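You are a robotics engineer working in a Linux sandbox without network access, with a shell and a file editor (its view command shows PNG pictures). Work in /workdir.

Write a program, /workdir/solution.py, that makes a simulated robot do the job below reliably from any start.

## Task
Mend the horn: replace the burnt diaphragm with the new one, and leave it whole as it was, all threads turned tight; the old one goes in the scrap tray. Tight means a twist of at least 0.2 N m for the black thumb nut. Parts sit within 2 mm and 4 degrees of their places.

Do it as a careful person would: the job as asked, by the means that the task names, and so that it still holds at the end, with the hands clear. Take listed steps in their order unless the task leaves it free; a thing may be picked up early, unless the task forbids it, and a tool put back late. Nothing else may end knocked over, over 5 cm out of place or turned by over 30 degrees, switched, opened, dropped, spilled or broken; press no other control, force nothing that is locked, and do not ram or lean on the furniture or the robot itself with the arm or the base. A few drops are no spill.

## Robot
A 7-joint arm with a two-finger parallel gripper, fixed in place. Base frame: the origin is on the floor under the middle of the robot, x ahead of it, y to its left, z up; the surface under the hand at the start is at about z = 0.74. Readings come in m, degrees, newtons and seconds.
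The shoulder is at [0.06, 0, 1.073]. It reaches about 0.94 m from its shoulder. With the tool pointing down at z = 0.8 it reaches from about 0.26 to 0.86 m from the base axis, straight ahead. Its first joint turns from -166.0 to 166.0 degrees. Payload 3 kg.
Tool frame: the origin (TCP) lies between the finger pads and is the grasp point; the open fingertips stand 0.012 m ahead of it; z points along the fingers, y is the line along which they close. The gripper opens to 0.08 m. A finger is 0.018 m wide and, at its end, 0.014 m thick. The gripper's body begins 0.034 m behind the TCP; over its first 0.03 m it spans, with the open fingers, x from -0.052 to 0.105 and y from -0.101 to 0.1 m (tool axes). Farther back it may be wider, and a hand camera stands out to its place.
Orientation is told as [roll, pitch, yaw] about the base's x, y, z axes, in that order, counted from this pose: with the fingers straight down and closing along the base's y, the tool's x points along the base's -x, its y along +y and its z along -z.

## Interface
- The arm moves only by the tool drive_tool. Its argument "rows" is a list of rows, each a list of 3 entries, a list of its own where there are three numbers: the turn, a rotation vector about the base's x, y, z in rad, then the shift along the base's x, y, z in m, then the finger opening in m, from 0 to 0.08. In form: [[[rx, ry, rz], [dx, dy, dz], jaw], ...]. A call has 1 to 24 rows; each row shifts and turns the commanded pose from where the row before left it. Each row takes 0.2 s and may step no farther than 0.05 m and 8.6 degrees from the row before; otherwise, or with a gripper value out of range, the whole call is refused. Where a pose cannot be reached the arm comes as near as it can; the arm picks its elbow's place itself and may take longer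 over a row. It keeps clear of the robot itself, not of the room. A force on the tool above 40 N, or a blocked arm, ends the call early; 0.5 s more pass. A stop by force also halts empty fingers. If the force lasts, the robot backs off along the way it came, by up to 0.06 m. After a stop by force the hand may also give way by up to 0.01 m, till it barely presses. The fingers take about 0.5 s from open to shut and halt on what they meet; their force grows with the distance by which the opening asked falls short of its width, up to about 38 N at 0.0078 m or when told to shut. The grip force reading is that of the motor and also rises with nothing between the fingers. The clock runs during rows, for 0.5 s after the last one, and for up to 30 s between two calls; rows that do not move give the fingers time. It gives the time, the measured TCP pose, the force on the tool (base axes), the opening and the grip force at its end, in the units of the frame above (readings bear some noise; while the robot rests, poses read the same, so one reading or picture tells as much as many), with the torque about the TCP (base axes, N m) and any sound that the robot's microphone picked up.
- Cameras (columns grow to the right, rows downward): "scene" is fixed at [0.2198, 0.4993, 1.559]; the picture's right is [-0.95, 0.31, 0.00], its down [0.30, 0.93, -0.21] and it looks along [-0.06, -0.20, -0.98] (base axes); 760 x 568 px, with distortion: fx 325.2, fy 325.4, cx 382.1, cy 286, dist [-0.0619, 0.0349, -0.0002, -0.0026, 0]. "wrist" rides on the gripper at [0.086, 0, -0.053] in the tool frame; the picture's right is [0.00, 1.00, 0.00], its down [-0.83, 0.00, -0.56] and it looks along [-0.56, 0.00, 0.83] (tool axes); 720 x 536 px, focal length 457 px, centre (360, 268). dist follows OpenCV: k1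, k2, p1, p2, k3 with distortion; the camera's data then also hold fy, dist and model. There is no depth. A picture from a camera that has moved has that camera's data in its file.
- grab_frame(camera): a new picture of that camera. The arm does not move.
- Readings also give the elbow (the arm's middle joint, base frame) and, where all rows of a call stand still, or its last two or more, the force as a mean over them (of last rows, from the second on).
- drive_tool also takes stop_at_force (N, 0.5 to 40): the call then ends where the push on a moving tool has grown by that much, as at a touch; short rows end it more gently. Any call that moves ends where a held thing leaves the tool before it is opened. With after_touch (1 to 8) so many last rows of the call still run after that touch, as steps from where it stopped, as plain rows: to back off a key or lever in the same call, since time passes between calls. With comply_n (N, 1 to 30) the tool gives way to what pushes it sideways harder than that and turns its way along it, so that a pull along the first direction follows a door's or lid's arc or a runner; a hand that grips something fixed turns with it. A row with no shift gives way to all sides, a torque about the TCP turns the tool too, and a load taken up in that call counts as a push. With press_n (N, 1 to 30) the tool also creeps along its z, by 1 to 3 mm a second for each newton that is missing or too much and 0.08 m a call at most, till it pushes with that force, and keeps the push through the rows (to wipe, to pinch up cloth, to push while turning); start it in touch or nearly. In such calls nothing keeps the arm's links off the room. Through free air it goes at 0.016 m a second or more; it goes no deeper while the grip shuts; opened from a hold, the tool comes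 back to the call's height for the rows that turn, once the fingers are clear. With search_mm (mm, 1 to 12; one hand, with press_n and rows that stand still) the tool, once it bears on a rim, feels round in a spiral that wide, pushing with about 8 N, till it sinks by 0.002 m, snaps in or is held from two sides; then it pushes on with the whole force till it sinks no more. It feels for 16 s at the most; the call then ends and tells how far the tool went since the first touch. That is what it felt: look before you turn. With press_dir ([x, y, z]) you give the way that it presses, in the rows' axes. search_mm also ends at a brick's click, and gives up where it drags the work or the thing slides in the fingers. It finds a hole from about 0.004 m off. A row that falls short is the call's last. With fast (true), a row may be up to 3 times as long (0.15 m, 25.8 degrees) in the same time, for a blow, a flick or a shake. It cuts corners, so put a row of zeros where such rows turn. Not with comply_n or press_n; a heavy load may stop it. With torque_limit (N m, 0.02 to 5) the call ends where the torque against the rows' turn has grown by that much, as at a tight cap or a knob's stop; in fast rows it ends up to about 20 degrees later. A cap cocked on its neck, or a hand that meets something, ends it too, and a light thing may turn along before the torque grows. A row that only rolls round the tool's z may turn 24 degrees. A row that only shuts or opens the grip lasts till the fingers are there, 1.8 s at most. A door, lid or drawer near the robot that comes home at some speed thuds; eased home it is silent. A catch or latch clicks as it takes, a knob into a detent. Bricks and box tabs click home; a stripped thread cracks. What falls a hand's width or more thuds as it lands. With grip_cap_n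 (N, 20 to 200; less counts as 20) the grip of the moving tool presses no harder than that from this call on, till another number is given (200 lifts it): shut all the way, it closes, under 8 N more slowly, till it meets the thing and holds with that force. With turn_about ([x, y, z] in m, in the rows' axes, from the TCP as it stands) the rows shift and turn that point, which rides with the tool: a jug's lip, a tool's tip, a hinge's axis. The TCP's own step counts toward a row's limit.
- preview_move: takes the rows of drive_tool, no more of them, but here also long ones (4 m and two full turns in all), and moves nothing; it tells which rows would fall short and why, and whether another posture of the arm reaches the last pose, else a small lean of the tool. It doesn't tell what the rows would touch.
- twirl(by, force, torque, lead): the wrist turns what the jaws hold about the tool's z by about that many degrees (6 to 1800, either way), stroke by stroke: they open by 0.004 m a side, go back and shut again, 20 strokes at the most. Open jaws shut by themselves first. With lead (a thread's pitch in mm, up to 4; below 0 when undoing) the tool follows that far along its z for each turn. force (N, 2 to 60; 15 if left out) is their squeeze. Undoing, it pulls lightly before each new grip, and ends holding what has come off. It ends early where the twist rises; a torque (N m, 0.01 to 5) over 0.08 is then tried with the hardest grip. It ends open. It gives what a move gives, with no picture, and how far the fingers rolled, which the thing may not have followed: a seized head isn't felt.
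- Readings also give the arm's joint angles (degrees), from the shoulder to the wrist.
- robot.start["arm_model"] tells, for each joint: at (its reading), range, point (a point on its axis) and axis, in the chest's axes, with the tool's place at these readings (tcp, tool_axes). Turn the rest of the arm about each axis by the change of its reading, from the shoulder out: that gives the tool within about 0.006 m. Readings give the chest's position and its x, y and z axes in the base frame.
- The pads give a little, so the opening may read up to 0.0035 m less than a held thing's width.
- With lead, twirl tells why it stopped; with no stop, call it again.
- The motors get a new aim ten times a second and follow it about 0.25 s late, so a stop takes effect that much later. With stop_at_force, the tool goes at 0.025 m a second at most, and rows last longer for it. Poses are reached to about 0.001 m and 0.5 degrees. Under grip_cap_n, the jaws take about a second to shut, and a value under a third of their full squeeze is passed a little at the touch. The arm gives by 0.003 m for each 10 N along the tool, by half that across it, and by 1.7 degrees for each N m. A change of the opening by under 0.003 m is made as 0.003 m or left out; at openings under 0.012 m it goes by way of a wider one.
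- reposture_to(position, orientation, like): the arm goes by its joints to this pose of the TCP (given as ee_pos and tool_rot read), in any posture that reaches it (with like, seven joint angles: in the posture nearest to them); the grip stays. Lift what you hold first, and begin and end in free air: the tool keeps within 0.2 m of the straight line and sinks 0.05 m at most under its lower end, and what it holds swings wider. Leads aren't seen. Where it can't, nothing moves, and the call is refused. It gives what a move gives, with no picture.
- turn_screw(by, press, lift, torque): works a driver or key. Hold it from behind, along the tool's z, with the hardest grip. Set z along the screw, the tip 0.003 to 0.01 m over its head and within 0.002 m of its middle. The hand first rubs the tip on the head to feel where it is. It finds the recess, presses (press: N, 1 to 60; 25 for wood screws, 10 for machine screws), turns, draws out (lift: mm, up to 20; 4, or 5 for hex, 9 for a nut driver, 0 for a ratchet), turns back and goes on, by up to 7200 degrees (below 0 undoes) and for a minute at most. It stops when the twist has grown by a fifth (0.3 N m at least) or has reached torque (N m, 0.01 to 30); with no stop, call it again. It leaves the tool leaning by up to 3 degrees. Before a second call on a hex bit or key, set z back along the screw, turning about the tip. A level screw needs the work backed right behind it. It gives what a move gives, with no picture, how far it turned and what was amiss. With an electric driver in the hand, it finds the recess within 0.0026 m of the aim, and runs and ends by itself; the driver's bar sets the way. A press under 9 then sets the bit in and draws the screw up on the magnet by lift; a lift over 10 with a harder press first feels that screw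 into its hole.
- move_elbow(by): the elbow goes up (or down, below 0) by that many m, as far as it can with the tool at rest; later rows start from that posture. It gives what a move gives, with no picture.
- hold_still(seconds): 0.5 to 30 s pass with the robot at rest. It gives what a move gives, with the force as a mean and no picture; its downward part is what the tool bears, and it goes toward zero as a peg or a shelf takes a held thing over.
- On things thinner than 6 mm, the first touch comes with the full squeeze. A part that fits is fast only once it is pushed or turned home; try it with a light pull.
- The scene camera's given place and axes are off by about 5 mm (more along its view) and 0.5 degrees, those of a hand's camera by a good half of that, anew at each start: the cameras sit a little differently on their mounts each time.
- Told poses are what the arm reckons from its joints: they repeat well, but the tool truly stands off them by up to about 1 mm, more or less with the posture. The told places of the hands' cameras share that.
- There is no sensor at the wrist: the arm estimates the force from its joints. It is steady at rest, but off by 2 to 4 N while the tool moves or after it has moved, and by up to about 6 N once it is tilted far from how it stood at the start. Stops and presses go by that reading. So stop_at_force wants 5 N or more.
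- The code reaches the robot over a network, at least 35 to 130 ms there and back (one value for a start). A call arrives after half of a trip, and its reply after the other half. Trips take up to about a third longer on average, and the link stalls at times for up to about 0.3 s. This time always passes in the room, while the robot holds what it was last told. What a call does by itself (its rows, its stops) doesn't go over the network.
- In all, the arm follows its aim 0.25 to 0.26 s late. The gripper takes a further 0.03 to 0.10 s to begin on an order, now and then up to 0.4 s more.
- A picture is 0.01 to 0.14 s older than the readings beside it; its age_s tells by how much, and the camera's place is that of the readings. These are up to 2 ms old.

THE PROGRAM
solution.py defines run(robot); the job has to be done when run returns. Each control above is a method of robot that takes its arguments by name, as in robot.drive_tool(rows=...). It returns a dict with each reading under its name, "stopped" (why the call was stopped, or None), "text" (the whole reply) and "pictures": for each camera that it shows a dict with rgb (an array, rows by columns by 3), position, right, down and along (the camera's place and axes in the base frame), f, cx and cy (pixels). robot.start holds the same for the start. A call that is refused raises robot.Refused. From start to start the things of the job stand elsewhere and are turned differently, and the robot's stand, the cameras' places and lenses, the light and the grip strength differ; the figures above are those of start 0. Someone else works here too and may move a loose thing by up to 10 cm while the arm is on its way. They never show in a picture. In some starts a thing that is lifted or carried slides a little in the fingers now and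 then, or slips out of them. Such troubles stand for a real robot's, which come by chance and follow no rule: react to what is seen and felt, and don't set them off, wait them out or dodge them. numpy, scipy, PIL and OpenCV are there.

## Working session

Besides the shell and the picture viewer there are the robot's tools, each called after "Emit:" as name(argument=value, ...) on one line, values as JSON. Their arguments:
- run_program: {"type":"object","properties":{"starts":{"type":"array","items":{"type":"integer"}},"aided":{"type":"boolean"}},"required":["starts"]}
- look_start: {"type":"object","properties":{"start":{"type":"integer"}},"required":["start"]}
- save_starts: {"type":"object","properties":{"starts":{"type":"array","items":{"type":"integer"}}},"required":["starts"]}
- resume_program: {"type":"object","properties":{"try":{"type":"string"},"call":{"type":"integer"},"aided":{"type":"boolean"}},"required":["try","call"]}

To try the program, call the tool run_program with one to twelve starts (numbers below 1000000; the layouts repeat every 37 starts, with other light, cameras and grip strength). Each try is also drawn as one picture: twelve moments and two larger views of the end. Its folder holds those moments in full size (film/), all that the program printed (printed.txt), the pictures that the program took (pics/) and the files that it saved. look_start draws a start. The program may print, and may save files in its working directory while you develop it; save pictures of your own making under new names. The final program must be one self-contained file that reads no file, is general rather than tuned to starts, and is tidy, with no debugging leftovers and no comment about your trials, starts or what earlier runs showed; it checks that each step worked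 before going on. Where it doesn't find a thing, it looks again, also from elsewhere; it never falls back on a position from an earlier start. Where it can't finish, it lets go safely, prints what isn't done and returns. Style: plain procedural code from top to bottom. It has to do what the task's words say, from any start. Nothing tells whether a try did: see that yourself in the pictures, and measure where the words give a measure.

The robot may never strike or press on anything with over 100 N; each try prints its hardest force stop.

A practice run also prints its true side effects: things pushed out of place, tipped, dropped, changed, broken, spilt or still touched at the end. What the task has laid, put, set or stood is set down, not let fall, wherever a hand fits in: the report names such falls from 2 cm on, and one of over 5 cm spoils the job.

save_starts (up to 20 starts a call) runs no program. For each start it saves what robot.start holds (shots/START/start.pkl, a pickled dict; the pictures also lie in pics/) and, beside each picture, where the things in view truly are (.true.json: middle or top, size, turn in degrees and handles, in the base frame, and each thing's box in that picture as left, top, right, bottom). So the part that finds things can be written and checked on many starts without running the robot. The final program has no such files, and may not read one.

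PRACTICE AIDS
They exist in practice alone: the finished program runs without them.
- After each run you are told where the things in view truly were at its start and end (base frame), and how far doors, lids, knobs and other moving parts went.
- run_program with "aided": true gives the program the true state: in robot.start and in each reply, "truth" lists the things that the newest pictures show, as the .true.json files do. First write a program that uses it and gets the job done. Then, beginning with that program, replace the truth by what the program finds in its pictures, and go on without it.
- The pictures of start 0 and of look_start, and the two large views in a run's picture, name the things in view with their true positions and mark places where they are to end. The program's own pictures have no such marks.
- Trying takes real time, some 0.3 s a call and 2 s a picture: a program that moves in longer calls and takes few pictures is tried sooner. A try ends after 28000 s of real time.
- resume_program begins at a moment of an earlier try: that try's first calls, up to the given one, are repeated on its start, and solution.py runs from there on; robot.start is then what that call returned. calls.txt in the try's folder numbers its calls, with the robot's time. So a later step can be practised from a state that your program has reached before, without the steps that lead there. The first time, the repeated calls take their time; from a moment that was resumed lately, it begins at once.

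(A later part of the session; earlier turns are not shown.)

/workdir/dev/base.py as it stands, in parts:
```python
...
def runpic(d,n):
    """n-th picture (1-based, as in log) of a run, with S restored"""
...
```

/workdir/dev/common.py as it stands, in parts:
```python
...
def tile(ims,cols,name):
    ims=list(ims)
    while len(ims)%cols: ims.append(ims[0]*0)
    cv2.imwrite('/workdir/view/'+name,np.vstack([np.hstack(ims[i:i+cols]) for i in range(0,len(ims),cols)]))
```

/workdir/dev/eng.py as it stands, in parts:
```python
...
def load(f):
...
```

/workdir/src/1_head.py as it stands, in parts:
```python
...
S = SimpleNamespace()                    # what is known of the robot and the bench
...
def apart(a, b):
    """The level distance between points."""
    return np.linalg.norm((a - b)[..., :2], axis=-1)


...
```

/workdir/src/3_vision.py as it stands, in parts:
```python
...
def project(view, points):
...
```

```bash
cd /workdir; cat dev/show.py dev/base.py dev/ed.py dev/t4.py; ls runs | tail -30; python3 dev/show.py 017_start20 335 400
```

```text
import sys,re
d,a,b=sys.argv[1],sys.argv[2],sys.argv[3]
L=open(f'/workdir/runs/{d}/log.txt').read().split('\n')
for i,l in enumerate(L,1):
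    if int(a)<=i<=int(b):
        l=re.sub(r' T\[.*?\]','',l); l=re.sub(r' J\[.*?\]','',l) if len(sys.argv)<5 else l
        l=l.replace("{'stop_at_force': ",'f').replace('{} ','').replace('drive ','d').replace(', ',',').replace('the force on the tool','force')
        if 'truth' in l: l=re.sub(r'\b0\.','.',l).replace('truth','T')
        if 'PIC' in l: l=l.split(' noee')[0]
        if 'colours' in l: continue
        print(i,l.strip()[:260 if 'T ' in l else 150])
exec(open('/workdir/dev/common.py').read())
for _f in ('2_motion','4_scene','5_parts'): exec(open(f'/workdir/src/{_f}.py').read())
def note(*a): pass
def init():
    vars(S).update(held=None, bench=0.74, tray_pos=None)
    S.nuts = [new_part("thumb nut", NUT, 0.026, 0.016, 0.015, 0.04, (x, y, COVER_TOP)) for x, y in STUDS]
    S.cover = new_part("cover", COVER, 0.017, 0.044, 0.037, 0.04, (0, 0, PLATE))
    S.old = new_part("burnt diaphragm", RING, 0.058, 0.018, 0.014, 0.076, (0, 0, PLATE))
    S.new = new_part("new diaphragm", RING, 0.058, 0.018, 0.014, 0.076, (0, 0, PLATE))
    S.new.mounted = False
    S.parts = S.nuts + [S.cover, S.old, S.new]
def runpic(d,n):
    """n-th picture (1-based, as in log) of a run, with S restored"""
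    P=pickle.load(open(f'/workdir/runs/{d}/pics.pkl','rb'))[n-1]
    F=sorted(glob.glob(f'/workdir/runs/{d}/pics/*wrist.png'))
    F=[f for f in F if not f.split('/')[-1].startswith('000')]
    init(); v=wview(F[n-1],P['width'],P['cam'],P.get('ee')); S.bench=P['bench']; S.horn_pos,S.horn_rot=P['horn']
    for p,m,q in zip(S.parts,P['mounted'],P['pos']): p.mounted=m; p.pos=q
    if P['held']:
        S.held=[p for p in S.parts if p.name==P['held'][0]][0]; S.held_pos,S.held_rot=P['held'][1:]
    v.truth=P['truth']; return v
def sub(p,a,b):
    p='/workdir/'+p; s=open(p).read(); assert s.count(a)==1,(p,s.count(a),a); open(p,'w').write(s.replace(a,b))
def between(p,a,b,new):
    p='/workdir/'+p; s=open(p).read(); i=s.index(a); j=s.index(b,i) if b else len(s); open(p,'w').write(s[:i]+new+s[j:])
exec(open('common.py').read()); exec(open('../src/2_motion.py').read()); exec(open('../src/4_scene.py').read()); exec(open('../src/5_parts.py').read())
def note(*a): pass
def init():
    vars(S).update(held=None, bench=0.74, tray_pos=None)
    S.nuts = [new_part("thumb nut", NUT, 0.026, 0.016, 0.015, 0.04, (x, y, COVER_TOP)) for x, y in STUDS]
    S.cover = new_part("cover", COVER, 0.017, 0.044, 0.037, 0.04, (0, 0, PLATE))
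    S.old = new_part("burnt diaphragm", RING, 0.058, 0.018, 0.014, 0.076, (0, 0, PLATE))
    S.new = new_part("new diaphragm", RING, 0.058, 0.018, 0.014, 0.076, (0, 0, PLATE))
    S.new.mounted = False
    S.parts = S.nuts + [S.cover, S.old, S.new]
for s in range(37):
    init(); T={}
    for f in glob.glob(f'../shots/{s}/pics/*.true.json'):
        for t in json.load(open(f))['things']: T.setdefault(t['name'],t)
    if 'diaphragm' not in T or 'horn driver' not in T: print(s,'missing',list(T)); continue
    S.horn_pos=at_height(T['horn driver']['centre'],0.74); S.horn_rot=turn((T['horn driver']['yaw']+90)*DEG*UP)
    for p in S.parts: p.mounted=False
    S.new.pos=at_height(T['diaphragm']['centre'],0.74); S.paper=S.wood=np.zeros((0,3))
    lf=[t for n,t in T.items() if 'leaf' in n or 'card' in n or 'sheet' in n]
    pl=plan_hand(S.new,S.new.pos,0.076,np.arange(-24, 37, 2) * DEG)
    d=(S.horn_pos-S.new.pos)@turn(bearing(S.new.pos)*UP)
    out=''
    if pl:
        ax=tool_axes(pl[0],pitched(*pl)); pos=grip_point(S.new,S.new.pos,*pl); w,wa=wrist_frame(pos,ax); o=obstacles(S.new)
        out=(round((pl[0]-bearing(S.new.pos))/DEG),round(pl[1]/DEG),(gaps((o-pos)@ax,hand_boxes(0.076))[:3]*1e3).round(),(gaps((o-w)@wa,WRIST_AXLE)*1e3-52).round(),round(spare_reach(pos,ax)*1e3))
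    print(s,round(apart(S.new.pos,SHOULDER),3),d[:2],out,[(t['name'],t.get('centre')) for t in lf])
014_start12
014_start15
014_start2
014_start22
014_start24
014_start28
014_start32
014_start35
014_start5
014_start7
015_start11
015_start22
015_start3
015_start5
016_start11
016_start22
016_start3
016_start5
017_start0
017_start13
017_start15
017_start16
017_start20
017_start28
017_start29
017_start32
017_start35
017_start4
017_start5
017_start8
336 d2 t446.7 p[0.5502,0.3962,0.7769] r[0.2,34.0,168.8] F[-2.0,1.3,-0.1] w0.0759 g0
337 d2 t447.7 p[0.5493,0.3966,0.7758] r[0.2,34.0,168.8] F[-1.9,1.3,-0.6] w0.0759 g0
338 d2 t448.7 p[0.55,0.3975,0.7761] r[-0.3,34.1,168.1] F[-2.1,1.9,-1.9] w0.0759 g0
339 d2 t449.7 p[0.5497,0.3965,0.776] r[-0.3,34.1,168.1] F[-2.2,1.8,-1.9] w0.0759 g0
340 d5 f8} t451.3 p[0.5494,0.3963,0.7563] r[-0.3,34.1,168.6] F[-0.5,1.6,-1.4] w0.0759 g0
341 d2 t452.3 p[0.5508,0.3969,0.7565] r[0.4,33.9,168.4] F[-1.5,1.2,-1.4] w0.0759 g0
342 d2 t453.3 p[0.5499,0.3964,0.7558] r[0.4,33.9,168.9] F[-0.5,1.2,-2.1] w0.0759 g0
343 d3 t454.9 p[0.5499,0.3964,0.7557] r[0.4,34.0,168.9] F[-0.5,1.2,-2.0] w0.0564 g45
344 d4 f15} t456.3 p[0.5505,0.3964,0.7677] r[0.3,33.9,168.9] F[-1.2,1.4,-2.6] w0.0564 g45
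345 set down new diaphragm [0.1695,0.5741,0.7392] 70 34
346 d7 t458.6 p[0.5499,0.3957,0.9251] r[0.4,33.9,168.9] F[-1.0,1.0,-2.0] w0.0564 g45
347 d17 t462.6 p[0.1642,0.5778,0.9228] r[0.1,34.3,149.3] F[-1.6,1.0,-2.1] w0.0564 g45
348 d5 t464.2 p[0.1654,0.577,0.8057] r[0.3,33.9,149.3] F[-1.3,0.8,-0.9] w0.0564 g45
349 PIC 27
350 T horn[.56,.573,.802] y22 t0; diap[.17,.574,.799] y22 t0; cove[.414,.431,.762] y33 t0; nut[.682,.431,.748] y71 t0; nut[.305,.479,.748] y91 t0; nut[.23,.492,.748] y66 t0; burn[.328,.602,.753] y159 t0; tray[.33,.6,.752] y0 t0;
351 held new diaphragm 0.8799 137 [-4.6472,0.2616,16.911] [32.303,-0.163,-47.3212] -0.001508
352 d2 t465.3 p[0.1649,0.5776,0.7949] r[0.2,33.7,149.0] F[0.0,0.2,-1.1] w0.0564 g45 stopped in row 2: force passed its limit at 40 N (the readings are fro
353 TROUBLE the arm fell short: stopped in row 2: force passed its limit at 40 N (the readings are from after the stop); the commanded pose is now the mea
354 d6 t467.1 p[0.1648,0.5774,0.9248] r[0.2,33.7,149.1] F[-0.9,0.6,-1.8] w0.0564 g45
355 set down new diaphragm [0.1695,0.5741,0.7392] 70 34.32
356 d5 t468.9 p[0.165,0.5774,0.8055] r[0.2,34.2,149.4] F[-1.2,0.2,-1.2] w0.0564 g44
357 PIC 28
358 T horn[.56,.573,.802] y22 t0; diap[.17,.574,.799] y22 t0; cove[.414,.431,.762] y33 t0; nut[.682,.431,.748] y71 t0; nut[.305,.479,.748] y91 t0; nut[.23,.492,.748] y66 t0; burn[.328,.602,.753] y159 t0; tray[.33,.6,.752] y0 t0;
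359 held new diaphragm 0.8777 137 [-4.6275,0.2537,16.9138] [32.294,-0.2556,-47.327] -6.258e-06
360 d2 t470.1 p[0.1676,0.5782,0.7866] r[-2.7,33.2,146.8] F[3.9,-3.5,13.3] w0.0564 g45
361 TROUBLE the arm fell short: None
362 d6 t471.9 p[0.1646,0.5769,0.918] r[-0.4,34.6,149.0] F[-1.3,1.4,-1.1] w0.0564 g45
363 TROUBLE the arm fell short: None
364 d2 t472.8 p[0.1648,0.577,0.9248] r[-0.4,34.6,149.0] F[-1.5,1.3,-2.3] w0.0564 g45
365 set down new diaphragm [0.1695,0.5741,0.7392] 70 34.31
366 d5 t474.7 p[0.1643,0.5771,0.8045] r[-0.7,34.2,148.8] F[-1.0,0.2,-1.1] w0.0564 g45
367 PIC 29
368 T horn[.56,.573,.802] y22 t0; diap[.17,.574,.798] y22 t1; cove[.414,.431,.762] y33 t0; nut[.682,.431,.748] y71 t0; nut[.305,.479,.748] y91 t0; nut[.23,.492,.748] y66 t0; burn[.328,.602,.753] y159 t0; tray[.33,.6,.752] y0 t0;
369 held new diaphragm 0.8856 138 [-4.5553,0.269,17.029] [32.2567,-0.2504,-47.3524] 1.492e-06
370 d2 t475.8 p[0.1658,0.5784,0.7942] r[-0.6,34.1,148.6] F[-0.8,-1.3,0.3] w0.0564 g45 stopped in row 2: force passed its limit at 40 N (the readings are f
371 TROUBLE the arm fell short: stopped in row 2: force passed its limit at 40 N (the readings are from after the stop); the commanded pose is now the mea
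372 d6 t477.6 p[0.1658,0.5786,0.924] r[-0.4,34.2,148.8] F[-0.2,1.0,-1.4] w0.0564 g46
373 set down new diaphragm [0.1695,0.5741,0.7392] 70 34.26
374 d5 t479.5 p[0.1651,0.5781,0.8062] r[-0.5,34.2,148.8] F[-1.2,1.0,-2.4] w0.0564 g45
375 PIC 30
376 T horn[.56,.573,.802] y22 t0; diap[.17,.575,.799] y22 t1; cove[.414,.431,.762] y33 t0; nut[.682,.431,.748] y71 t0; nut[.305,.479,.748] y91 t0; nut[.23,.492,.748] y66 t0; burn[.328,.602,.753] y159 t0; tray[.33,.6,.752] y0 t0;
377 held new diaphragm 0.8727 137 [-4.6177,0.3771,16.9014] [32.2929,-0.4304,-47.3264] -0.0001157
378 d2 t480.6 p[0.1675,0.5781,0.786] r[-2.7,32.7,146.9] F[4.4,-1.9,12.1] w0.0564 g46
379 d10 f6} t481.7 p[0.1677,0.5784,0.7846] r[-3.3,32.2,146.4] F[-1.0,1.3,-1.1] w0.0564 g45 stopped in row 3: force changed by as much as was asked; the co
380 touch True [2.9818,1.1208,28.8339]
381 TROUBLE the new diaphragm did not come to rest on its place
382 d6 t483.5 p[0.1672,0.5784,0.9242] r[-3.3,32.3,146.5] F[-0.9,0.6,-0.9] w0.0564 g45
383 set down new diaphragm [0.1535,0.4581,0.7392] 50 34.31
384 d5 t485.3 p[0.15,0.4634,0.9239] r[-0.7,34.4,128.3] F[-1.8,0.8,-0.7] w0.0564 g45
385 d5 t486.9 p[0.1502,0.4622,0.8063] r[-0.3,34.2,128.5] F[-1.3,1.7,-1.4] w0.0564 g45
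386 PIC 31
387 T horn[.56,.573,.802] y22 t0; diap[.154,.458,.799] y2 t1; cove[.414,.431,.762] y33 t0; nut[.682,.431,.748] y71 t0; nut[.305,.479,.748] y91 t0; nut[.23,.492,.748] y66 t0; tray[.33,.6,.752] y0 t0;
388 held new diaphragm 0.9078 138 [-4.6518,0.2303,16.9792] [32.5036,-0.1545,-47.1836] 0.0005465
389 d2 t488.1 p[0.1495,0.4634,0.7809] r[0.0,34.4,128.6] F[-1.6,1.3,-1.7] w0.0564 g44
390 d9 f6} t490.4 p[0.1508,0.4625,0.7561] r[0.0,34.5,128.6] F[-1.1,0.5,1.2] w0.0564 g45 stopped in row 9: force changed by as much as was asked; the comma
391 touch True [0.7649,-0.3036,0.2779]
392 d2 t491.6 p[0.1508,0.4625,0.7561] r[0.0,34.5,128.6] F[-0.6,0.7,-0.4] w0.0684 g0
393 d3 t492.8 p[0.1511,0.462,0.8058] r[0.0,34.4,128.5] F[-1.6,1.6,-1.2] w0.0684 g0
394 PIC 32
395 T horn[.56,.573,.802] y22 t0; diap[.155,.458,.749] y2 t0; cove[.414,.431,.762] y33 t0; nut[.682,.431,.748] y71 t0; nut[.305,.479,.748] y91 t0; nut[.23,.492,.748] y66 t0; tray[.33,.6,.752] y0 t0;
396 see new diaphragm 0.9697 181 [0.154,0.4577,0.7396] False
398 pick new diaphragm [0.154,0.4577,0.7396] 0 0
399 d4 t494.4 p[0.1507,0.462,0.9246] r[-0.3,34.6,128.0] F[-1.3,0.5,-0.9] w0.0684 g0
400 d10 t497.0 p[0.1551,0.458,0.9243] r[-0.2,0.0,78.5] F[-0.4,1.3,-1.2] w0.0762 g0
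```

```bash
cd /workdir; python3 dev/show.py 017_start16 0 240 | cut -c1-220 | grep -v '   drive' | head -120
```

```text
1 == look the bench over 0
2 d2 t1.4 p[0.4012,0.0889,1.1375] r[0.0,0.0,0.0] F[0.1,-0.2,0.1] w0.0000 g31
3 d11 t4.8 p[0.3821,0.4087,1.129] r[-0.2,8.0,51.6] F[0.5,-0.5,-0.3] w0.0000 g31
4 PIC 1
5 T horn[.469,.507,.801] y6 t0; diap[.314,.323,.749] y-169 t0; cove[.469,.507,.854] y6 t0; nut[.464,.553,.862] y6 t0; nut[.432,.48,.862] y6 t0; nut[.511,.488,.862] y6 t0; tray[.23,.5,.752] y0 t0;
6 d24 t10.6 p[0.4701,0.5135,0.9514] r[0.2,-0.2,-128.2] F[-0.5,1.0,-0.6] w0.0000 g31
7 d1 t11.4 p[0.4702,0.5133,0.9516] r[0.2,-0.2,-128.5] F[-0.4,1.1,-0.7] w0.0000 g31
8 PIC 2
9 T horn[.469,.507,.801] y6 t0; diap[.314,.323,.749] y-169 t0; cove[.469,.507,.854] y6 t0; nut[.464,.553,.862] y6 t0; nut[.432,.48,.862] y6 t0; nut[.511,.488,.862] y6 t0; tray[.23,.5,.752] y0 t0;
10 calibration view 0.6812 [0.4697,0.5087,0.7391]
11 d12 t14.7 p[0.4736,0.5018,0.9519] r[-0.2,0.3,151.0] F[-0.4,1.7,-0.1] w0.0000 g31
12 PIC 3
13 T horn[.469,.507,.801] y6 t0; diap[.314,.323,.749] y-169 t0; cove[.469,.507,.854] y6 t0; nut[.464,.553,.862] y6 t0; nut[.432,.48,.862] y6 t0; nut[.511,.488,.862] y6 t0; tray[.23,.5,.752] y0 t0;
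14 calibration view 0.7073 [0.4701,0.5058,0.7393]
15 d12 t17.9 p[0.4625,0.4958,0.9521] r[0.2,-0.3,71.4] F[-0.5,1.0,-0.1] w0.0000 g31
16 PIC 4
17 T horn[.469,.507,.801] y6 t0; diap[.314,.323,.749] y-169 t0; cove[.469,.507,.854] y6 t0; nut[.464,.553,.862] y6 t0; nut[.432,.48,.862] y6 t0; nut[.511,.488,.862] y6 t0; tray[.23,.5,.752] y0 t0;
18 calibration view 0.749 [0.4674,0.5052,0.7392]
19 d12 t21.1 p[0.4543,0.5079,0.9503] r[-0.1,0.3,-8.4] F[-1.0,-0.6,-0.8] w0.0000 g31
20 PIC 5
21 T horn[.469,.507,.801] y6 t0; diap[.314,.323,.749] y-169 t0; cove[.469,.507,.854] y6 t0; nut[.464,.553,.862] y6 t0; nut[.432,.48,.862] y6 t0; nut[.511,.488,.862] y6 t0; tray[.23,.5,.752] y0 t0;
22 calibration view 0.7066 [0.4664,0.508,0.7388]
23 d9 t23.7 p[0.4693,0.5072,0.925] r[0.1,-0.3,51.0] F[-0.6,1.0,1.4] w0.0000 g31
24 d2 t24.7 p[0.4679,0.5073,0.9132] r[0.0,0.2,51.5] F[-1.8,-0.6,0.9] w0.0000 g31
25 d12 f6} t27.1 p[0.4679,0.507,0.8882] r[0.0,0.2,51.4] F[0.3,1.0,2.0] w0.0000 g31 stopped in row 9: force changed by as much as was asked; the commanded
26 d2 t28.1 p[0.468,0.5073,0.9184] r[0.0,0.1,51.4] F[0.3,1.5,-0.7] w0.0000 g31
27 calibrated 0.7665 [0.4683,0.5072,0.7402] [1.0206,2.4196,0.4212,0.3986,-7.0662,-1.6536]
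28 d2 t29.3 p[0.4681,0.5071,0.925] r[0.0,0.2,51.4] F[0.0,0.7,-1.7] w0.0000 g31
29 d10 t31.9 p[0.5139,0.253,1.1303] r[0.0,7.9,28.9] F[0.6,1.1,1.3] w0.0000 g31
30 PIC 6
31 T horn[.469,.507,.801] y6 t0; diap[.314,.323,.749] y-169 t0; cove[.469,.507,.854] y6 t0; nut[.464,.553,.862] y6 t0; nut[.432,.48,.862] y6 t0; nut[.511,.488,.862] y6 t0;
32 d7 t34.1 p[0.3718,0.4164,1.1302] r[0.0,8.2,53.2] F[-0.2,-0.7,-1.0] w0.0000 g31
33 PIC 7
34 T horn[.469,.507,.801] y6 t0; diap[.314,.323,.749] y-169 t0; cove[.469,.507,.854] y6 t0; nut[.464,.553,.862] y6 t0; nut[.432,.48,.862] y6 t0; nut[.511,.488,.862] y6 t0; tray[.23,.5,.752] y0 t0;
35 d7 t36.2 p[0.175,0.5068,1.1303] r[-0.4,7.8,77.0] F[0.1,2.6,0.1] w0.0000 g32
36 PIC 8
37 T horn[.469,.507,.801] y6 t0; diap[.314,.323,.749] y-169 t0; cove[.469,.507,.854] y6 t0; nut[.464,.553,.862] y6 t0; nut[.432,.48,.862] y6 t0; nut[.511,.488,.862] y6 t0; tray[.23,.5,.752] y0 t0;
38 tray [0.2293,0.4992] [0.13,0.108] 0
39 see new diaphragm 0.2507 220 [0.4669,0.508,0.7402] False
40 see new diaphragm 0.2702 220 [0.4291,0.5634,0.7402] False
41 see new diaphragm 0.1971 221 [0.5327,0.5743,0.7402] False
42 see new diaphragm 0.2085 152 [0.4661,0.6592,0.7402] False
43 see new diaphragm 0.0988 220 [0.4792,0.6008,0.7402] False
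44 see new diaphragm 0.2023 218 [0.4789,0.4425,0.7402] False
45 see new diaphragm 0.3006 219 [0.7146,0.1949,0.7402] False
46 see new diaphragm 0.2365 219 [0.4689,0.509,0.7402] False
47 see new diaphragm 0.2326 219 [0.5657,0.5322,0.7402] False
48 see new diaphragm 0.2348 220 [0.2005,0.8276,0.7402] False
49 see new diaphragm 0.2517 208 [0.5125,0.6211,0.7402] False
50 see new diaphragm 0.1041 218 [0.4676,0.5232,0.8542] False
51 see new diaphragm 0.9452 119 [0.313,0.3216,0.7402] False
53 see new diaphragm 0.4094 221 [0.3087,0.9219,0.7402] False
54 see new diaphragm 0.1677 219 [0.4671,0.5072,0.7402] False
55 see new diaphragm 0.2178 221 [0.5624,0.5886,0.7402] False
56 see new diaphragm 0 0 [0.5172,0.4923,0.8542] False
57 see new diaphragm 0.4836 219 [0.1822,0.719,0.7402] False
59 see new diaphragm 0.3203 219 [0.2963,0.6917,0.7402] False
60 see new diaphragm 0.2441 220 [0.5086,0.741,0.7402] False
61 see new diaphragm 0.2639 220 [0.459,0.6969,0.7402] False
62 d7 t39.0 p[0.387,0.4052,1.1294] r[0.0,8.2,51.3] F[0.1,1.5,1.5] w0.0000 g31
63 PIC 9
64 T horn[.469,.507,.801] y6 t0; diap[.314,.323,.749] y-169 t0; cove[.469,.507,.854] y6 t0; nut[.464,.553,.862] y6 t0; nut[.432,.48,.862] y6 t0; nut[.511,.488,.862] y6 t0; tray[.23,.5,.752] y0 t0;
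65 see new diaphragm 0.2117 217 [0.4547,0.4897,0.7402] False
66 see new diaphragm 0.1974 219 [0.562,0.5336,0.7402] False
67 see new diaphragm 0.233 211 [0.507,0.6255,0.7402] False
68 see new diaphragm 0.1288 218 [0.4581,0.5251,0.8542] False
69 see new diaphragm 0.9508 117 [0.313,0.3216,0.7402] False
71 see new diaphragm 0.2436 220 [0.2712,0.7043,0.7402] False
72 see new diaphragm 0.3101 220 [0.1833,0.6826,0.7402] False
73 d7 t41.3 p[0.2098,0.4977,1.1306] r[0.1,7.8,73.3] F[1.2,0.8,-0.5] w0.0000 g31
74 PIC 10
75 T horn[.469,.507,.801] y6 t0; diap[.314,.323,.749] y-169 t0; cove[.469,.507,.854] y6 t0; nut[.464,.553,.862] y6 t0; nut[.432,.48,.862] y6 t0; nut[.511,.488,.862] y6 t0; tray[.23,.5,.752] y0 t0;
76 see new diaphragm 0.02969 218 [0.2433,0.6031,0.7402] False
77 see new diaphragm 0.2313 221 [0.5521,0.5954,0.7402] False
78 see new diaphragm 0.1531 115 [0.5189,0.4952,0.8542] False
79 see new diaphragm 0.09173 138 [0.5064,0.4932,0.8542] False
80 see new diaphragm 0.4917 219 [0.1786,0.7196,0.7402] False
82 see new diaphragm 0.3288 220 [0.2942,0.693,0.7402] False
83 see new diaphragm 0.281 220 [0.5006,0.7446,0.7401] False
84 d12 t44.7 p[0.5143,0.253,1.1303] r[0.4,8.1,29.0] F[-0.2,0.1,-0.2] w0.0000 g31
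85 PIC 11
86 T horn[.469,.507,.801] y6 t0; diap[.314,.323,.749] y-169 t0; cove[.469,.507,.854] y6 t0; nut[.464,.553,.862] y6 t0; nut[.432,.48,.862] y6 t0; nut[.511,.488,.862] y6 t0;
87 see new diaphragm 0.02822 218 [0.6094,0.3079,0.7402] False
88 see new diaphragm 0.3136 220 [0.4302,0.5629,0.7402] False
89 see new diaphragm 0.2123 221 [0.5345,0.5843,0.7401] False
90 see new diaphragm 0.3044 219 [0.7152,0.1951,0.7402] False
91 see new diaphragm 0.1726 219 [0.4823,0.4419,0.7402] False
92 see new diaphragm 0.1176 220 [0.475,0.6017,0.7402] False
93 see new diaphragm 0.2081 217 [0.5978,0.2096,0.7402] False
94 d16 t48.9 p[0.0132,0.5179,1.131] r[-0.4,7.9,95.1] F[-0.4,1.4,0.0] w0.0000 g31
95 PIC 12
96 T horn[.469,.507,.801] y6 t0; diap[.314,.323,.749] y-169 t0; cove[.469,.507,.854] y6 t0; nut[.464,.553,.862] y6 t0; nut[.432,.48,.862] y6 t0; nut[.511,.488,.862] y6 t0; tray[.23,.5,.752] y0 t0;
97 see new diaphragm 0.1337 218 [0.003,0.6281,0.7402] False
98 see new diaphragm 0.3705 220 [-0.1383,0.6787,0.7402] False
99 see new diaphragm 0.328 220 [0.2941,0.6882,0.7401] False
100 see new diaphragm 0.3167 220 [0.199,0.7203,0.7402] False
101 see new diaphragm 0.3049 219 [0.1674,0.6812,0.7402] False
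102 see new diaphragm 0.2208 220 [0.2941,0.7978,0.7402] False
103 see new diaphragm 0.1963 218 [0.1892,0.5282,0.7442] False
104 d21 t53.9 p[0.5763,0.0648,1.1299] r[0.4,8.0,7.3] F[0.4,1.1,0.3] w0.0000 g31
105 PIC 13
106 T horn[.469,.507,.801] y6 t0; diap[.314,.323,.749] y-169 t0; cove[.469,.507,.854] y6 t0; nut[.464,.553,.862] y6 t0; nut[.432,.48,.862] y6 t0; nut[.511,.488,.862] y6 t0;
107 see new diaphragm 0.1194 218 [0.6834,0.0782,0.7402] False
108 see new diaphragm 0.2705 218 [0.6609,0.1798,0.7402] False
109 see new diaphragm 0.241 216 [0.5595,0.1922,0.7402] False
110 see new diaphragm 0.1984 220 [0.7336,0.2394,0.7402] False
111 see new diaphragm 0.2653 217 [0.6143,0.1579,0.7402] False
112 see new diaphragm 0.2242 219 [0.7197,0.1917,0.7402] False
113 see new diaphragm 0.2185 220 [0.7806,0.3432,0.7402] False
114 TROUBLE the new diaphragm was not found
115 d2 t55.2 p[0.576,0.0654,1.1302] r[0.3,8.0,7.4] F[0.2,1.2,0.2] w0.0000 g31
116 d2 t56.2 p[0.576,0.0654,1.1301] r[0.3,8.0,7.4] F[0.3,1.3,0.3] w0.0000 g31
117 d12 t59.7 p[0.3821,0.4082,1.1306] r[0.0,8.2,51.5] F[-0.2,1.9,-1.6] w0.0000 g31
118 PIC 14
119 T horn[.469,.507,.801] y6 t0; diap[.314,.323,.749] y-169 t0; cove[.469,.507,.854] y6 t0; nut[.464,.553,.862] y6 t0; nut[.432,.48,.862] y6 t0; nut[.511,.488,.862] y6 t0; tray[.23,.5,.752] y0 t0;
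120 d24 t65.5 p[0.4745,0.5138,0.9509] r[-0.2,-0.2,-128.6] F[-1.5,1.0,-2.1] w0.0000 g31
121 d1 t66.5 p[0.4745,0.5137,0.9507] r[-0.2,-0.2,-128.8] F[-1.1,0.5,-1.6] w0.0000 g31
122 PIC 15
123 T horn[.469,.507,.801] y6 t0; diap[.314,.323,.749] y-169 t0; cove[.469,.507,.854] y6 t0; nut[.464,.553,.862] y6 t0; nut[.432,.48,.862] y6 t0; nut[.511,.488,.862] y6 t0; tray[.23,.5,.752] y0 t0;
124 calibration view 0.7586 [0.4685,0.5069,0.7403]
```

```bash
cd /workdir; ls runs/017_start20 runs/017_start20/film; cat runs/017_start20/printed.txt | tail -20; sed -n 45,56p runs/017_start16/log.txt | cut -c1-200; ls runs/017_start20/pics | head -80 | tr '\n' ' '
```

```text
runs/017_start20:
calls.txt
film
film.png
log.txt
pics
pics.pkl
printed.txt
solution.py

runs/017_start20/film:
00_0s.png
01_35s.png
02_72s.png
03_98s.png
04_139s.png
05_202s.png
06_287s.png
07_411s.png
08_576s.png
09_683s.png
10_810s.png
11_956s.png
the arm fell short: stopped in row 2: the force on the tool passed its limit at 40 N (the readings are from after the stop); the commanded pose is now the measured one
the arm fell short: None
the arm fell short: None
the arm fell short: stopped in row 2: the force on the tool passed its limit at 40 N (the readings are from after the stop); the commanded pose is now the measured one
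the new diaphragm did not come to rest on its place
The horn is mended.
  see new diaphragm 0.3006 219 [0.7146, 0.1949, 0.7402] False
  see new diaphragm 0.2365 219 [0.4689, 0.509, 0.7402] False
  see new diaphragm 0.2326 219 [0.5657, 0.5322, 0.7402] False
  see new diaphragm 0.2348 220 [0.2005, 0.8276, 0.7402] False
  see new diaphragm 0.2517 208 [0.5125, 0.6211, 0.7402] False
  see new diaphragm 0.1041 218 [0.4676, 0.5232, 0.8542] False
  see new diaphragm 0.9452 119 [0.313, 0.3216, 0.7402] False
  ring colours new diaphragm [5.474299907684326, 5.0817999839782715, 5.033699989318848] [5.232699871063232, 5.2444000244140625, 5.238999843597412]
  see new diaphragm 0.4094 221 [0.3087, 0.9219, 0.7402] False
  see new diaphragm 0.1677 219 [0.4671, 0.5072, 0.7402] False
  see new diaphragm 0.2178 221 [0.5624, 0.5886, 0.7402] False
  see new diaphragm 0 0 [0.5172, 0.4923, 0.8542] False
000_scene.json 000_scene.png 000_wrist.json 000_wrist.png 003_wrist.json 003_wrist.png 008_wrist.json 008_wrist.png 010_wrist.json 010_wrist.png 013_wrist.json 013_wrist.png 015_wrist.json 015_wrist.png 024_wrist.json 024_wrist.png 027_wrist.json 027_wrist.png 029_wrist.json 029_wrist.png 033_wrist.json 033_wrist.png 084_wrist.json 084_wrist.png 090_wrist.json 090_wrist.png 094_wrist.json 094_wrist.png 140_wrist.json 140_wrist.png 146_wrist.json 146_wrist.png 150_wrist.json 150_wrist.png 191_wrist.json 191_wrist.png 197_wrist.json 197_wrist.png 201_wrist.json 201_wrist.png 211_wrist.json 211_wrist.png 216_wrist.json 216_wrist.png 220_wrist.json 220_wrist.png 232_wrist.json 232_wrist.png 237_wrist.json 237_wrist.png 242_wrist.json 242_wrist.png 247_wrist.json 247_wrist.png 250_wrist.json 250_wrist.png 264_wrist.json 264_wrist.png 268_wrist.json 268_wrist.png 273_wrist.json 273_wrist.png 277_wrist.json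 277_wrist.png 284_wrist.json 284_wrist.png 289_wrist.json 289_wrist.png 293_wrist.json 293_wrist.png 307_wrist.json 307_wrist.png 312_wrist.json 312_wrist.png 316_wrist.json 316_wrist.png 325_wrist.json 325_wrist.png 331_wrist.json 331_wrist.png 
```

```bash
cd /workdir; python3 - <<'E'
from PIL import Image
import glob
F=[f for f in sorted(glob.glob('runs/017_start20/pics/*wrist.png')) if '/000' not in f]
ims=[Image.open(F[7]),Image.open(F[26]),Image.open('runs/017_start20/film/07_411s.png'),Image.open('runs/017_start20/pics/000_scene.png')]
W=Image.new('RGB',(1520,1120))
for i,m in enumerate(ims):
    m=m.copy(); m.thumbnail((760,560)); W.paste(m,((i%2)*760,(i//2)*560))
W.save('view/a.png')
E
grep -h "ring colours" runs/017*/log.txt | python3 -c "
import sys,re
import numpy as np
R={}
for l in sys.stdin:
    v=[float(x) for x in re.findall(r'-?\d+\.\d+|nan',l)]
    if len(v)==6: R.setdefault('new' if 'new' in l else 'old',[]).append(v)
for k,v in R.items():
    v=np.array(v); print(k,len(v),np.sort(v[:,0]-v[:,1]).round(2))
"
```

```text
new 46 [-0.02 -0.02 -0.01 -0.01 -0.    0.01  0.39  0.39  0.4   0.4   0.4   0.4
  0.54  0.65  0.7   0.7   0.7   0.72  0.72  0.73  0.74  0.75  0.75  0.77
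  0.78  0.78  0.8   0.82  0.82  0.83  0.83  0.85  0.85  0.86  0.87  0.87
  0.88  0.89  0.9   0.9   0.92  0.92  0.92  0.94  0.99  1.  ]
old 22 [0.71 0.77 0.8  0.83 0.89 0.91 0.93 0.94 0.95 0.96 0.96 0.96 0.96 0.96
 0.97 0.97 0.97 1.   1.   1.02 1.02 1.04]
```

View /workdir/view/a.png

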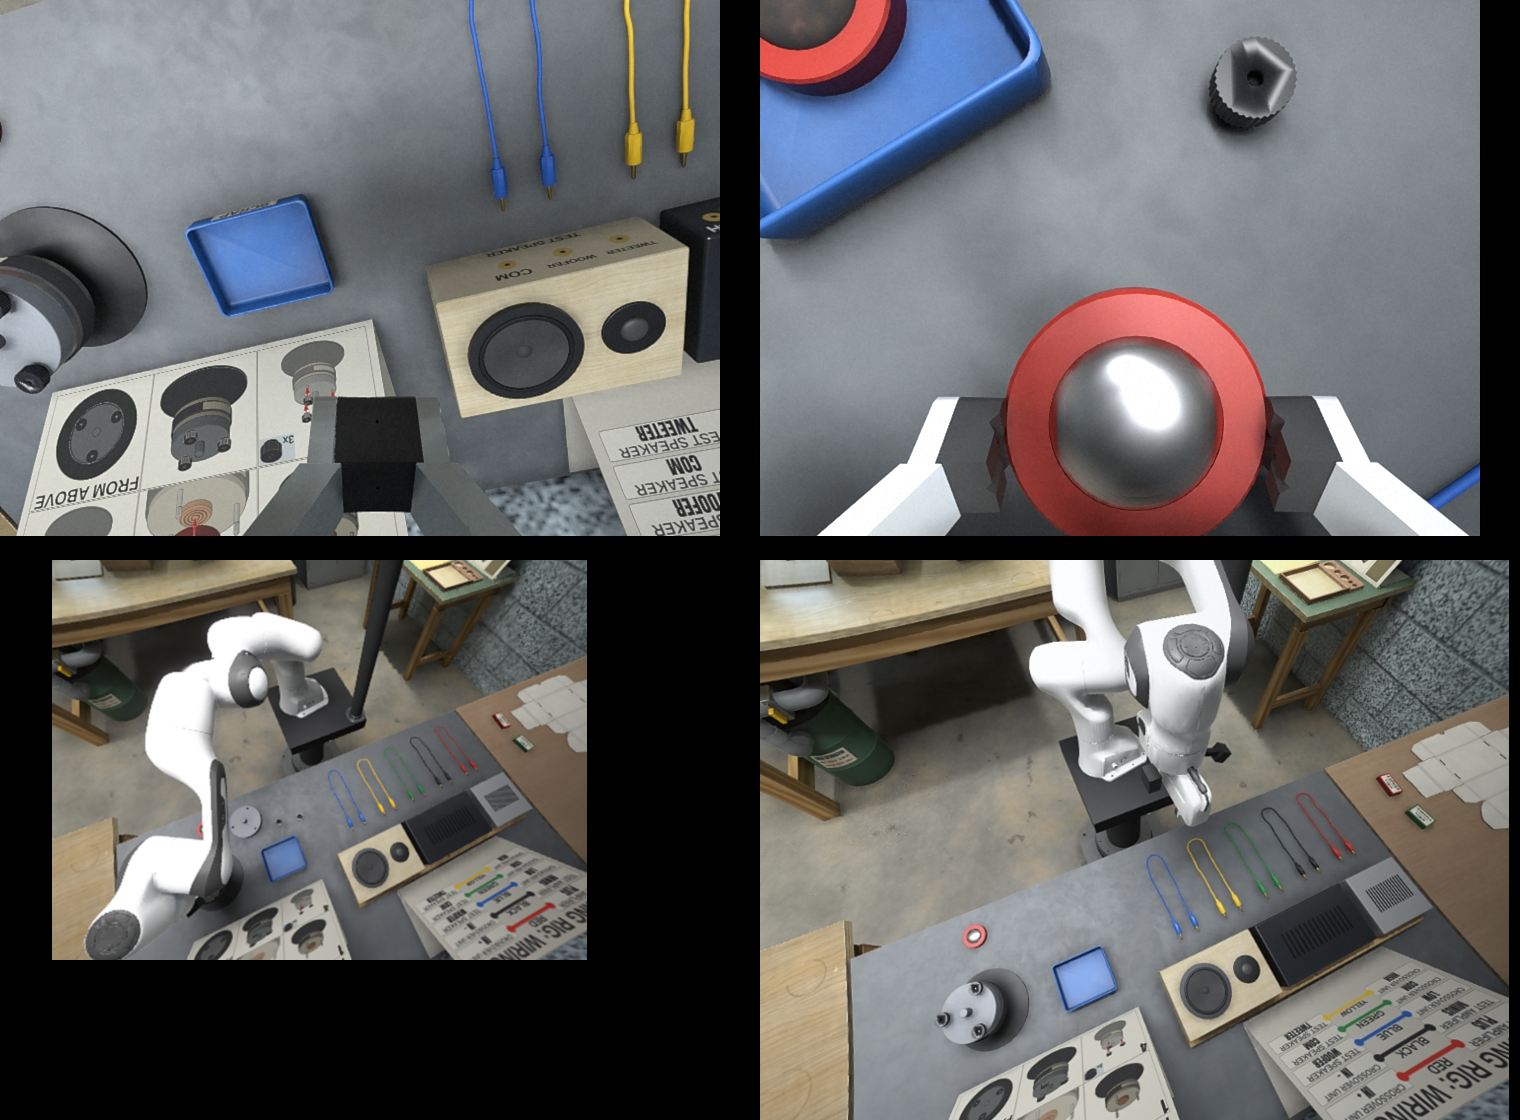

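```bash
cd /workdir; grep -n -E "TROUBLE|slip|PIC|left the" runs/017_start13/log.txt | cut -c1-150 | awk '/TROUBLE/||/left/||NR%1==0' | grep -v PIC | head; grep -n "t180\|t179\|t178" runs/017_start13/log.txt | grep truth | cut -c1-20 | head -20; python3 - <<'E'
import pickle
s=pickle.load(open('/workdir/shots/0/start.pkl','rb'))
for j in s['arm_model']['joints'] if 'joints' in s['arm_model'] else s['arm_model'].items(): print(j)
P=pickle.load(open('/workdir/runs/017_start13/pics.pkl','rb'))
for i,p in enumerate(P,1):
    for t in p['truth']:
        if t['tilt']>20: print(i,t['name'],t['centre'],t['tilt'],p['ee'][0],p['held'] and p['held'][0])
print(P[-1]['truth'])
E
cat dev/common.py
```

```text
103:   drive 15 {} t135.6 p[0.1697, 0.5404, 0.9257] r[0.0, 0.0, 88.5] F[0.9, -0.4, -0.8] T[0.01, 0.0, -0.03] w0.0000 g28 J[47, 14, 31, 126, -10, 42, -
104: TROUBLE the thumb nut slipped out of the fingers
195:   drive 15 {} t253.7 p[0.2392, 0.4821, 0.9249] r[-0.2, 0.0, 114.7] F[0.2, -0.9, -0.4] T[0.27, 0.08, -0.01] w0.0000 g29 J[22, 9, 46, 133, -11, 39,
196: TROUBLE the thumb nut slipped out of the fingers
278: TROUBLE the thumb nut is not where it was set down
683: TROUBLE the nut could not be turned: None
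695: TROUBLE the horn had to be looked for again
711: TROUBLE a nut does not get tight
732: TROUBLE a nut does not get tight
751: TROUBLE a nut does not get tight
268:      truth horn
323:      truth horn
331:      truth horn
339:      truth horn
393:      truth horn
401:      truth horn
409:      truth horn
429:      truth horn
437:      truth horn
445:      truth horn
463:      truth horn
471:      truth horn
479:      truth horn
486:      truth horn
493:      truth horn
506:      truth horn
514:      truth horn
520:      truth horn
538:      truth horn
547:      truth horn
('at', [63.5, -11.93, 23.13, 120.24, 4.91, 70.85, 84.55])
('range', [[-164.0, 164.0], [-99.0, 99.0], [-164.0, 164.0], [6.0, 174.0], [-164.0, 164.0], [-33.0, 179.0], [-209.0, 119.0]])
('point', [[0.06, 0.0, 0.0], [0.06, 0.0, 0.0], [0.0309, -0.0584, 0.3092], [0.035, 0.0225, 0.3249], [0.0649, 0.4111, 0.2763], [0.0649, 0.4111, 0.2763], [0.0732, 0.4986, 0.1693]])
('axis', [[0.0, 0.0, 1.0], [-0.8949, 0.4463, 0.0], [-0.0922, -0.1849, 0.9784], [-0.9945, 0.0664, -0.0812], [0.0896, 0.9402, -0.3285], [-0.9955, 0.0947, -0.0003], [0.0003, -0.0005, -1.0]])
('slides', [False, False, False, False, False, False, False])
('tcp', [0.0733, 0.4986, 0.0693])
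('tool_axes', [[-1.0, -0.0002, -0.0003], [-0.0002, 1.0, -0.0005], [0.0003, -0.0005, -1.0]])
22 black thumb nut [0.169, 0.442, 0.798] 180 [0.1691, 0.4399, 0.8062] thumb nut
29 black thumb nut [0.169, 0.443, 0.798] 180 [0.1691, 0.4403, 0.8051] thumb nut
30 black thumb nut [0.17, 0.443, 0.748] 180 [0.1698, 0.4402, 0.8053] None
31 black thumb nut [0.17, 0.443, 0.748] 180 [0.463, 0.4562, 0.9196] None
32 black thumb nut [0.17, 0.443, 0.748] 180 [0.1409, 0.6123, 0.8059] thumb nut
33 black thumb nut [0.17, 0.443, 0.748] 180 [0.1417, 0.6122, 0.8059] None
34 black thumb nut [0.17, 0.443, 0.748] 180 [0.4857, 0.4965, 0.9196] None
35 black thumb nut [0.17, 0.443, 0.748] 180 [0.281, 0.484, 0.8275] cover
36 black thumb nut [0.17, 0.443, 0.748] 180 [0.2813, 0.4839, 0.8277] None
37 black thumb nut [0.17, 0.443, 0.748] 180 [0.4845, 0.4978, 0.8961] None
38 black thumb nut [0.17, 0.443, 0.748] 180 [0.2501, 0.565, 1.0654] burnt diaphragm
39 black thumb nut [0.17, 0.443, 0.748] 180 [0.2781, 0.6484, 0.8098] burnt diaphragm
40 black thumb nut [0.17, 0.443, 0.748] 180 [0.2789, 0.648, 0.8094] None
41 black thumb nut [0.17, 0.443, 0.748] 180 [0.2513, 0.5654, 1.0661] None
42 black thumb nut [0.17, 0.443, 0.748] 180 [0.6949, 0.5281, 0.805] None
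43 black thumb nut [0.17, 0.443, 0.748] 180 [0.6624, 0.432, 0.8056] new diaphragm
44 black thumb nut [0.17, 0.443, 0.748] 180 [0.6623, 0.4313, 0.8059] None
45 black thumb nut [0.17, 0.443, 0.748] 180 [0.6663, 0.4368, 0.8041] None
46 black thumb nut [0.17, 0.443, 0.748] 180 [0.4849, 0.4968, 0.9088] new diaphragm
47 black thumb nut [0.17, 0.443, 0.748] 180 [0.4854, 0.4961, 0.8963] None
48 black thumb nut [0.17, 0.443, 0.748] 180 [0.2825, 0.4855, 0.8273] None
49 black thumb nut [0.17, 0.443, 0.748] 180 [0.4854, 0.497, 0.9315] cover
50 black thumb nut [0.17, 0.443, 0.748] 180 [0.4849, 0.4967, 0.9194] None
51 black thumb nut [0.17, 0.443, 0.748] 180 [0.1711, 0.5414, 0.8047] None
52 black thumb nut [0.17, 0.443, 0.748] 180 [0.5307, 0.4978, 0.9187] thumb nut
53 black thumb nut [0.17, 0.443, 0.748] 180 [0.53, 0.497, 0.9194] None
54 black thumb nut [0.17, 0.443, 0.748] 180 [0.5317, 0.4965, 0.9195] None
55 black thumb nut [0.17, 0.443, 0.748] 180 [0.1705, 0.4426, 0.8061] None
56 black thumb nut [0.462, 0.536, 0.911] 179 [0.4631, 0.5367, 0.9188] thumb nut
57 black thumb nut [0.496, 0.521, 0.862] 180 [0.4635, 0.5362, 0.9196] None
58 black thumb nut [0.496, 0.521, 0.862] 180 [0.4099, 0.4081, 1.0445] None
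59 black thumb nut [0.496, 0.521, 0.862] 180 [0.4948, 0.521, 0.9197] None
60 black thumb nut [0.495, 0.52, 0.862] 180 [0.4954, 0.5211, 0.919] None
61 black thumb nut [0.496, 0.52, 0.862] 180 [0.4952, 0.5219, 0.9196] None
62 black thumb nut [0.495, 0.52, 0.862] 180 [0.4948, 0.5214, 0.919] None
[{'name': 'horn driver', 'centre': [0.517, 0.48, 0.801], 'size': [0.176, 0.176, 0.123], 'yaw': 29.0, 'tilt': 0, 'foot_top_z': [0.74, 0.863]}, {'name': 'diaphragm', 'centre': [0.517, 0.48, 0.841], 'size': [0.058, 0.058, 0.018], 'yaw': 49.0, 'tilt': 0, 'foot_top_z': [0.832, 0.85]}, {'name': 'driver cover', 'centre': [0.517, 0.48, 0.854], 'size': [0.112, 0.112, 0.044], 'yaw': 29.0, 'tilt': 0, 'foot_top_z': [0.832, 0.876]}, {'name': 'black thumb nut', 'centre': [0.495, 0.52, 0.862], 'size': [0.026, 0.026, 0.016], 'yaw': -161.0, 'tilt': 180, 'foot_top_z': [0.854, 0.87]}, {'name': 'black thumb nut', 'centre': [0.143, 0.613, 0.748], 'size': [0.026, 0.026, 0.016], 'yaw': 119.0, 'tilt': 0, 'foot_top_z': [0.74, 0.756]}, {'name': 'black thumb nut', 'centre': [0.563, 0.479, 0.862], 'size': [0.026, 0.026, 0.016], 'yaw': -131.0, 'tilt': 0, 'foot_top_z': [0.854, 0.87]}, {'name': 'burnt diaphragm', 'centre': [0.281, 0.653, 0.753], 'size': [0.058, 0.058, 0.018], 'yaw': 167.0, 'tilt': 0, 'foot_top_z': [0.744, 0.762]}, {'name': 'scrap tray', 'centre': [0.28, 0.652, 0.752], 'size': [0.13, 0.11, 0.025], 'yaw': -1.0, 'tilt': 0, 'foot_top_z': [0.74, 0.765]}]
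import pickle,json,sys,time,glob
exec(open('/workdir/src/1_head.py').read()); exec(open('/workdir/src/3_vision.py').read())
np.set_printoptions(precision=4,suppress=True,linewidth=200)
def note(*a): print(*a)
def loadpic(f):
    p=json.load(open(f[:-4]+'.json')); p['rgb']=cv2.imread(f)[:,:,::-1].copy(); return p
def wview(f,width=0.08,cam=np.zeros(6),ee=None):
    p=loadpic(f); v=make_view(p)
    A=np.array([[0,1,0],[-0.8263,0,-0.5633],[-0.5633,0,0.8263]]).T
    S.axes=v.axes@A.T; S.pos=v.eye-S.axes@CAMERA; S.width=width; S.camera=cam
    if ee: S.pos=np.array(ee[0]); S.axes=Rotation.from_euler('xyz',ee[1],degrees=True).as_matrix()@DOWN
    S.robot=SimpleNamespace(grab_frame=lambda camera:{'pictures':{'wrist':p}})
    v=wrist_view(); v.rgb=p['rgb']; v.name=f; v.tool=(S.pos,S.axes); return v
def draw(v,items,sc=1,gamma=0.7):
    im=(255*(v.rgb[:,:,::-1]/255)**gamma*(0.6+0.4*v.clear[...,None])).astype('u1'); im=cv2.resize(im,None,fx=sc,fy=sc,interpolation=cv2.INTER_CUBIC)
    for shape,p,r in items:
        P,_=outline(shape,(v.eye-p)@r)
        for u,w in project(v,p+P@r.T): cv2.circle(im,(int(round((u+.5)*sc-.5)),int(round((w+.5)*sc-.5))),0 if sc<2 else 1,(0,255,0),-1)
    return im
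def tile(ims,cols,name):
    ims=list(ims)
    while len(ims)%cols: ims.append(ims[0]*0)
    cv2.imwrite('/workdir/view/'+name,np.vstack([np.hstack(ims[i:i+cols]) for i in range(0,len(ims),cols)]))
```

```bash
cd /workdir/dev; cat > t7.py <<'E'
exec(open('base.py').read())
ims=[]
for n in (21,22,29,30,55,56,57,52):
    v=runpic('017_start13',n)
    T=[t for t in v.truth if 'nut' in t['name']]
    c=min((np.array(t['centre']) for t in T),key=lambda c:apart(c,S.pos))
    u,w=project(v,c[None])[0].astype(int)
    im=np.pad(v.rgb[:,:,::-1],((100,100),(100,100),(0,0)))[max(w,0):max(w,0)+200,max(u,0):max(u,0)+200]
    im=(255*(im/255)**0.6).astype('u1')
    ims.append(cv2.resize(im,(380,380),interpolation=cv2.INTER_CUBIC))
tile(ims,4,'a.png')
E
python3 t7.py
```

```text
Traceback (most recent call last):
  File "/workdir/dev/t7.py", line 6, in <module>
    c=min((np.array(t['centre']) for t in T),key=lambda c:apart(c,S.pos))
ValueError: min() iterable argument is empty
```

View /workdir/view/a.png

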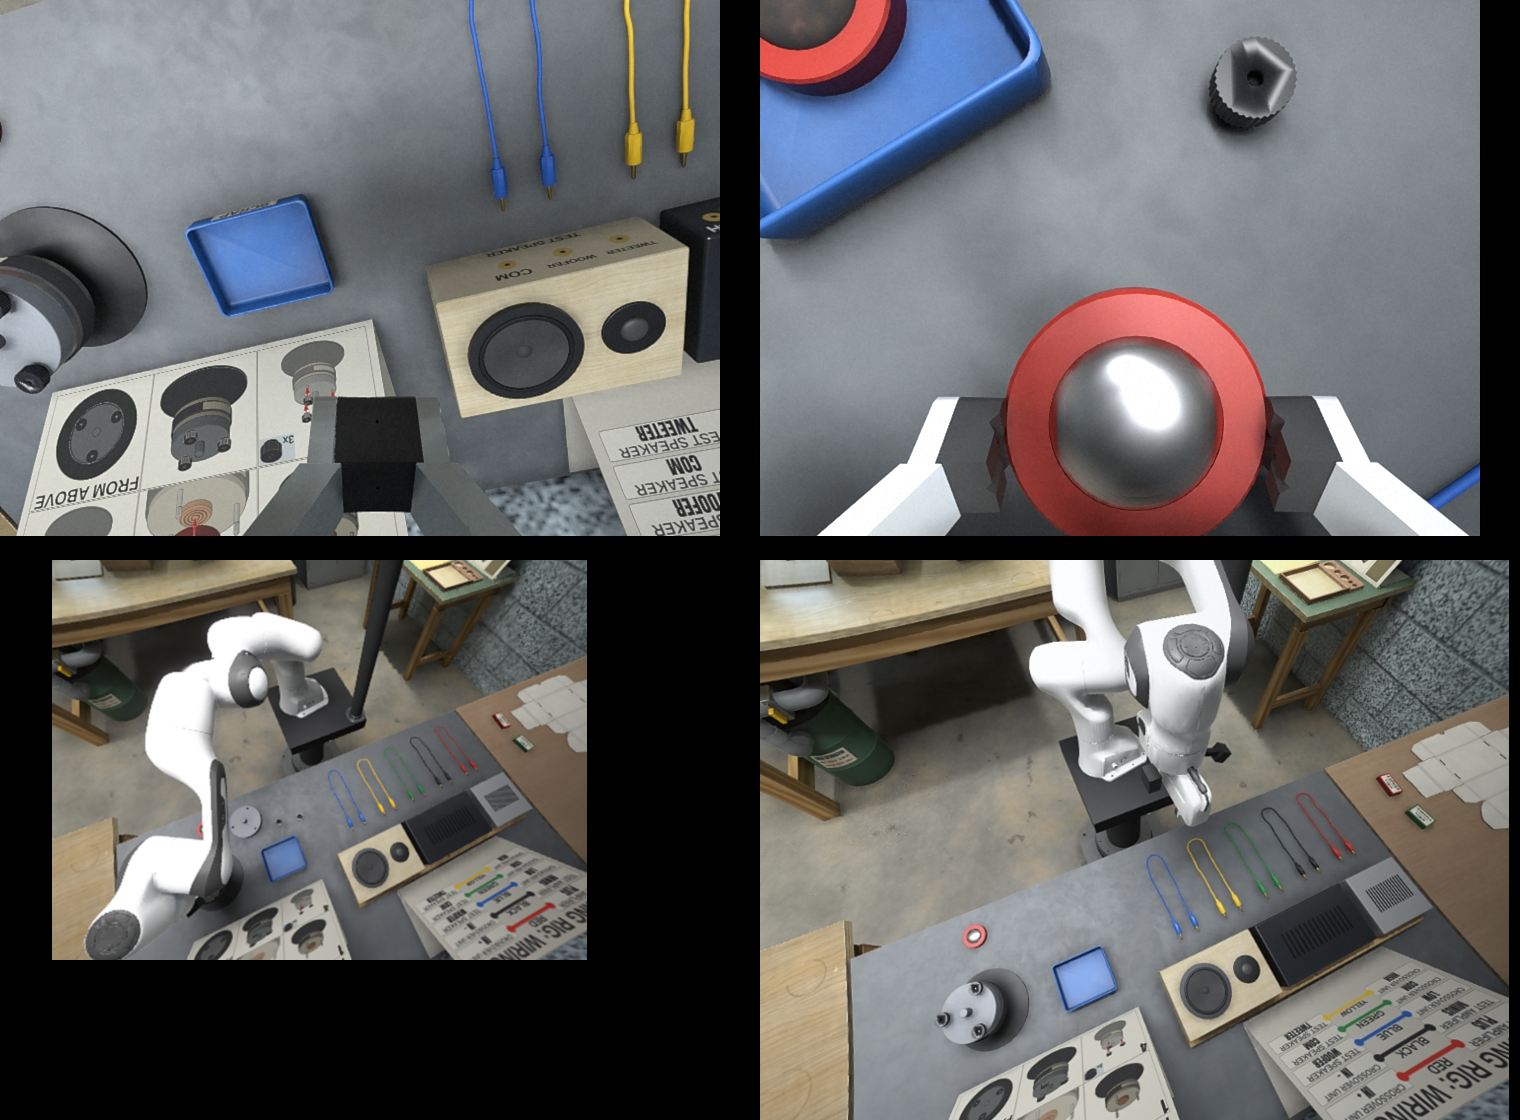

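```bash
cd /workdir/dev; sed -i 's/(21,22,29,30,55,56,57,52)/(22,29,30,55,56,57,52,51)/' t7.py; python3 t7.py && echo ok
```

```text
ok
```

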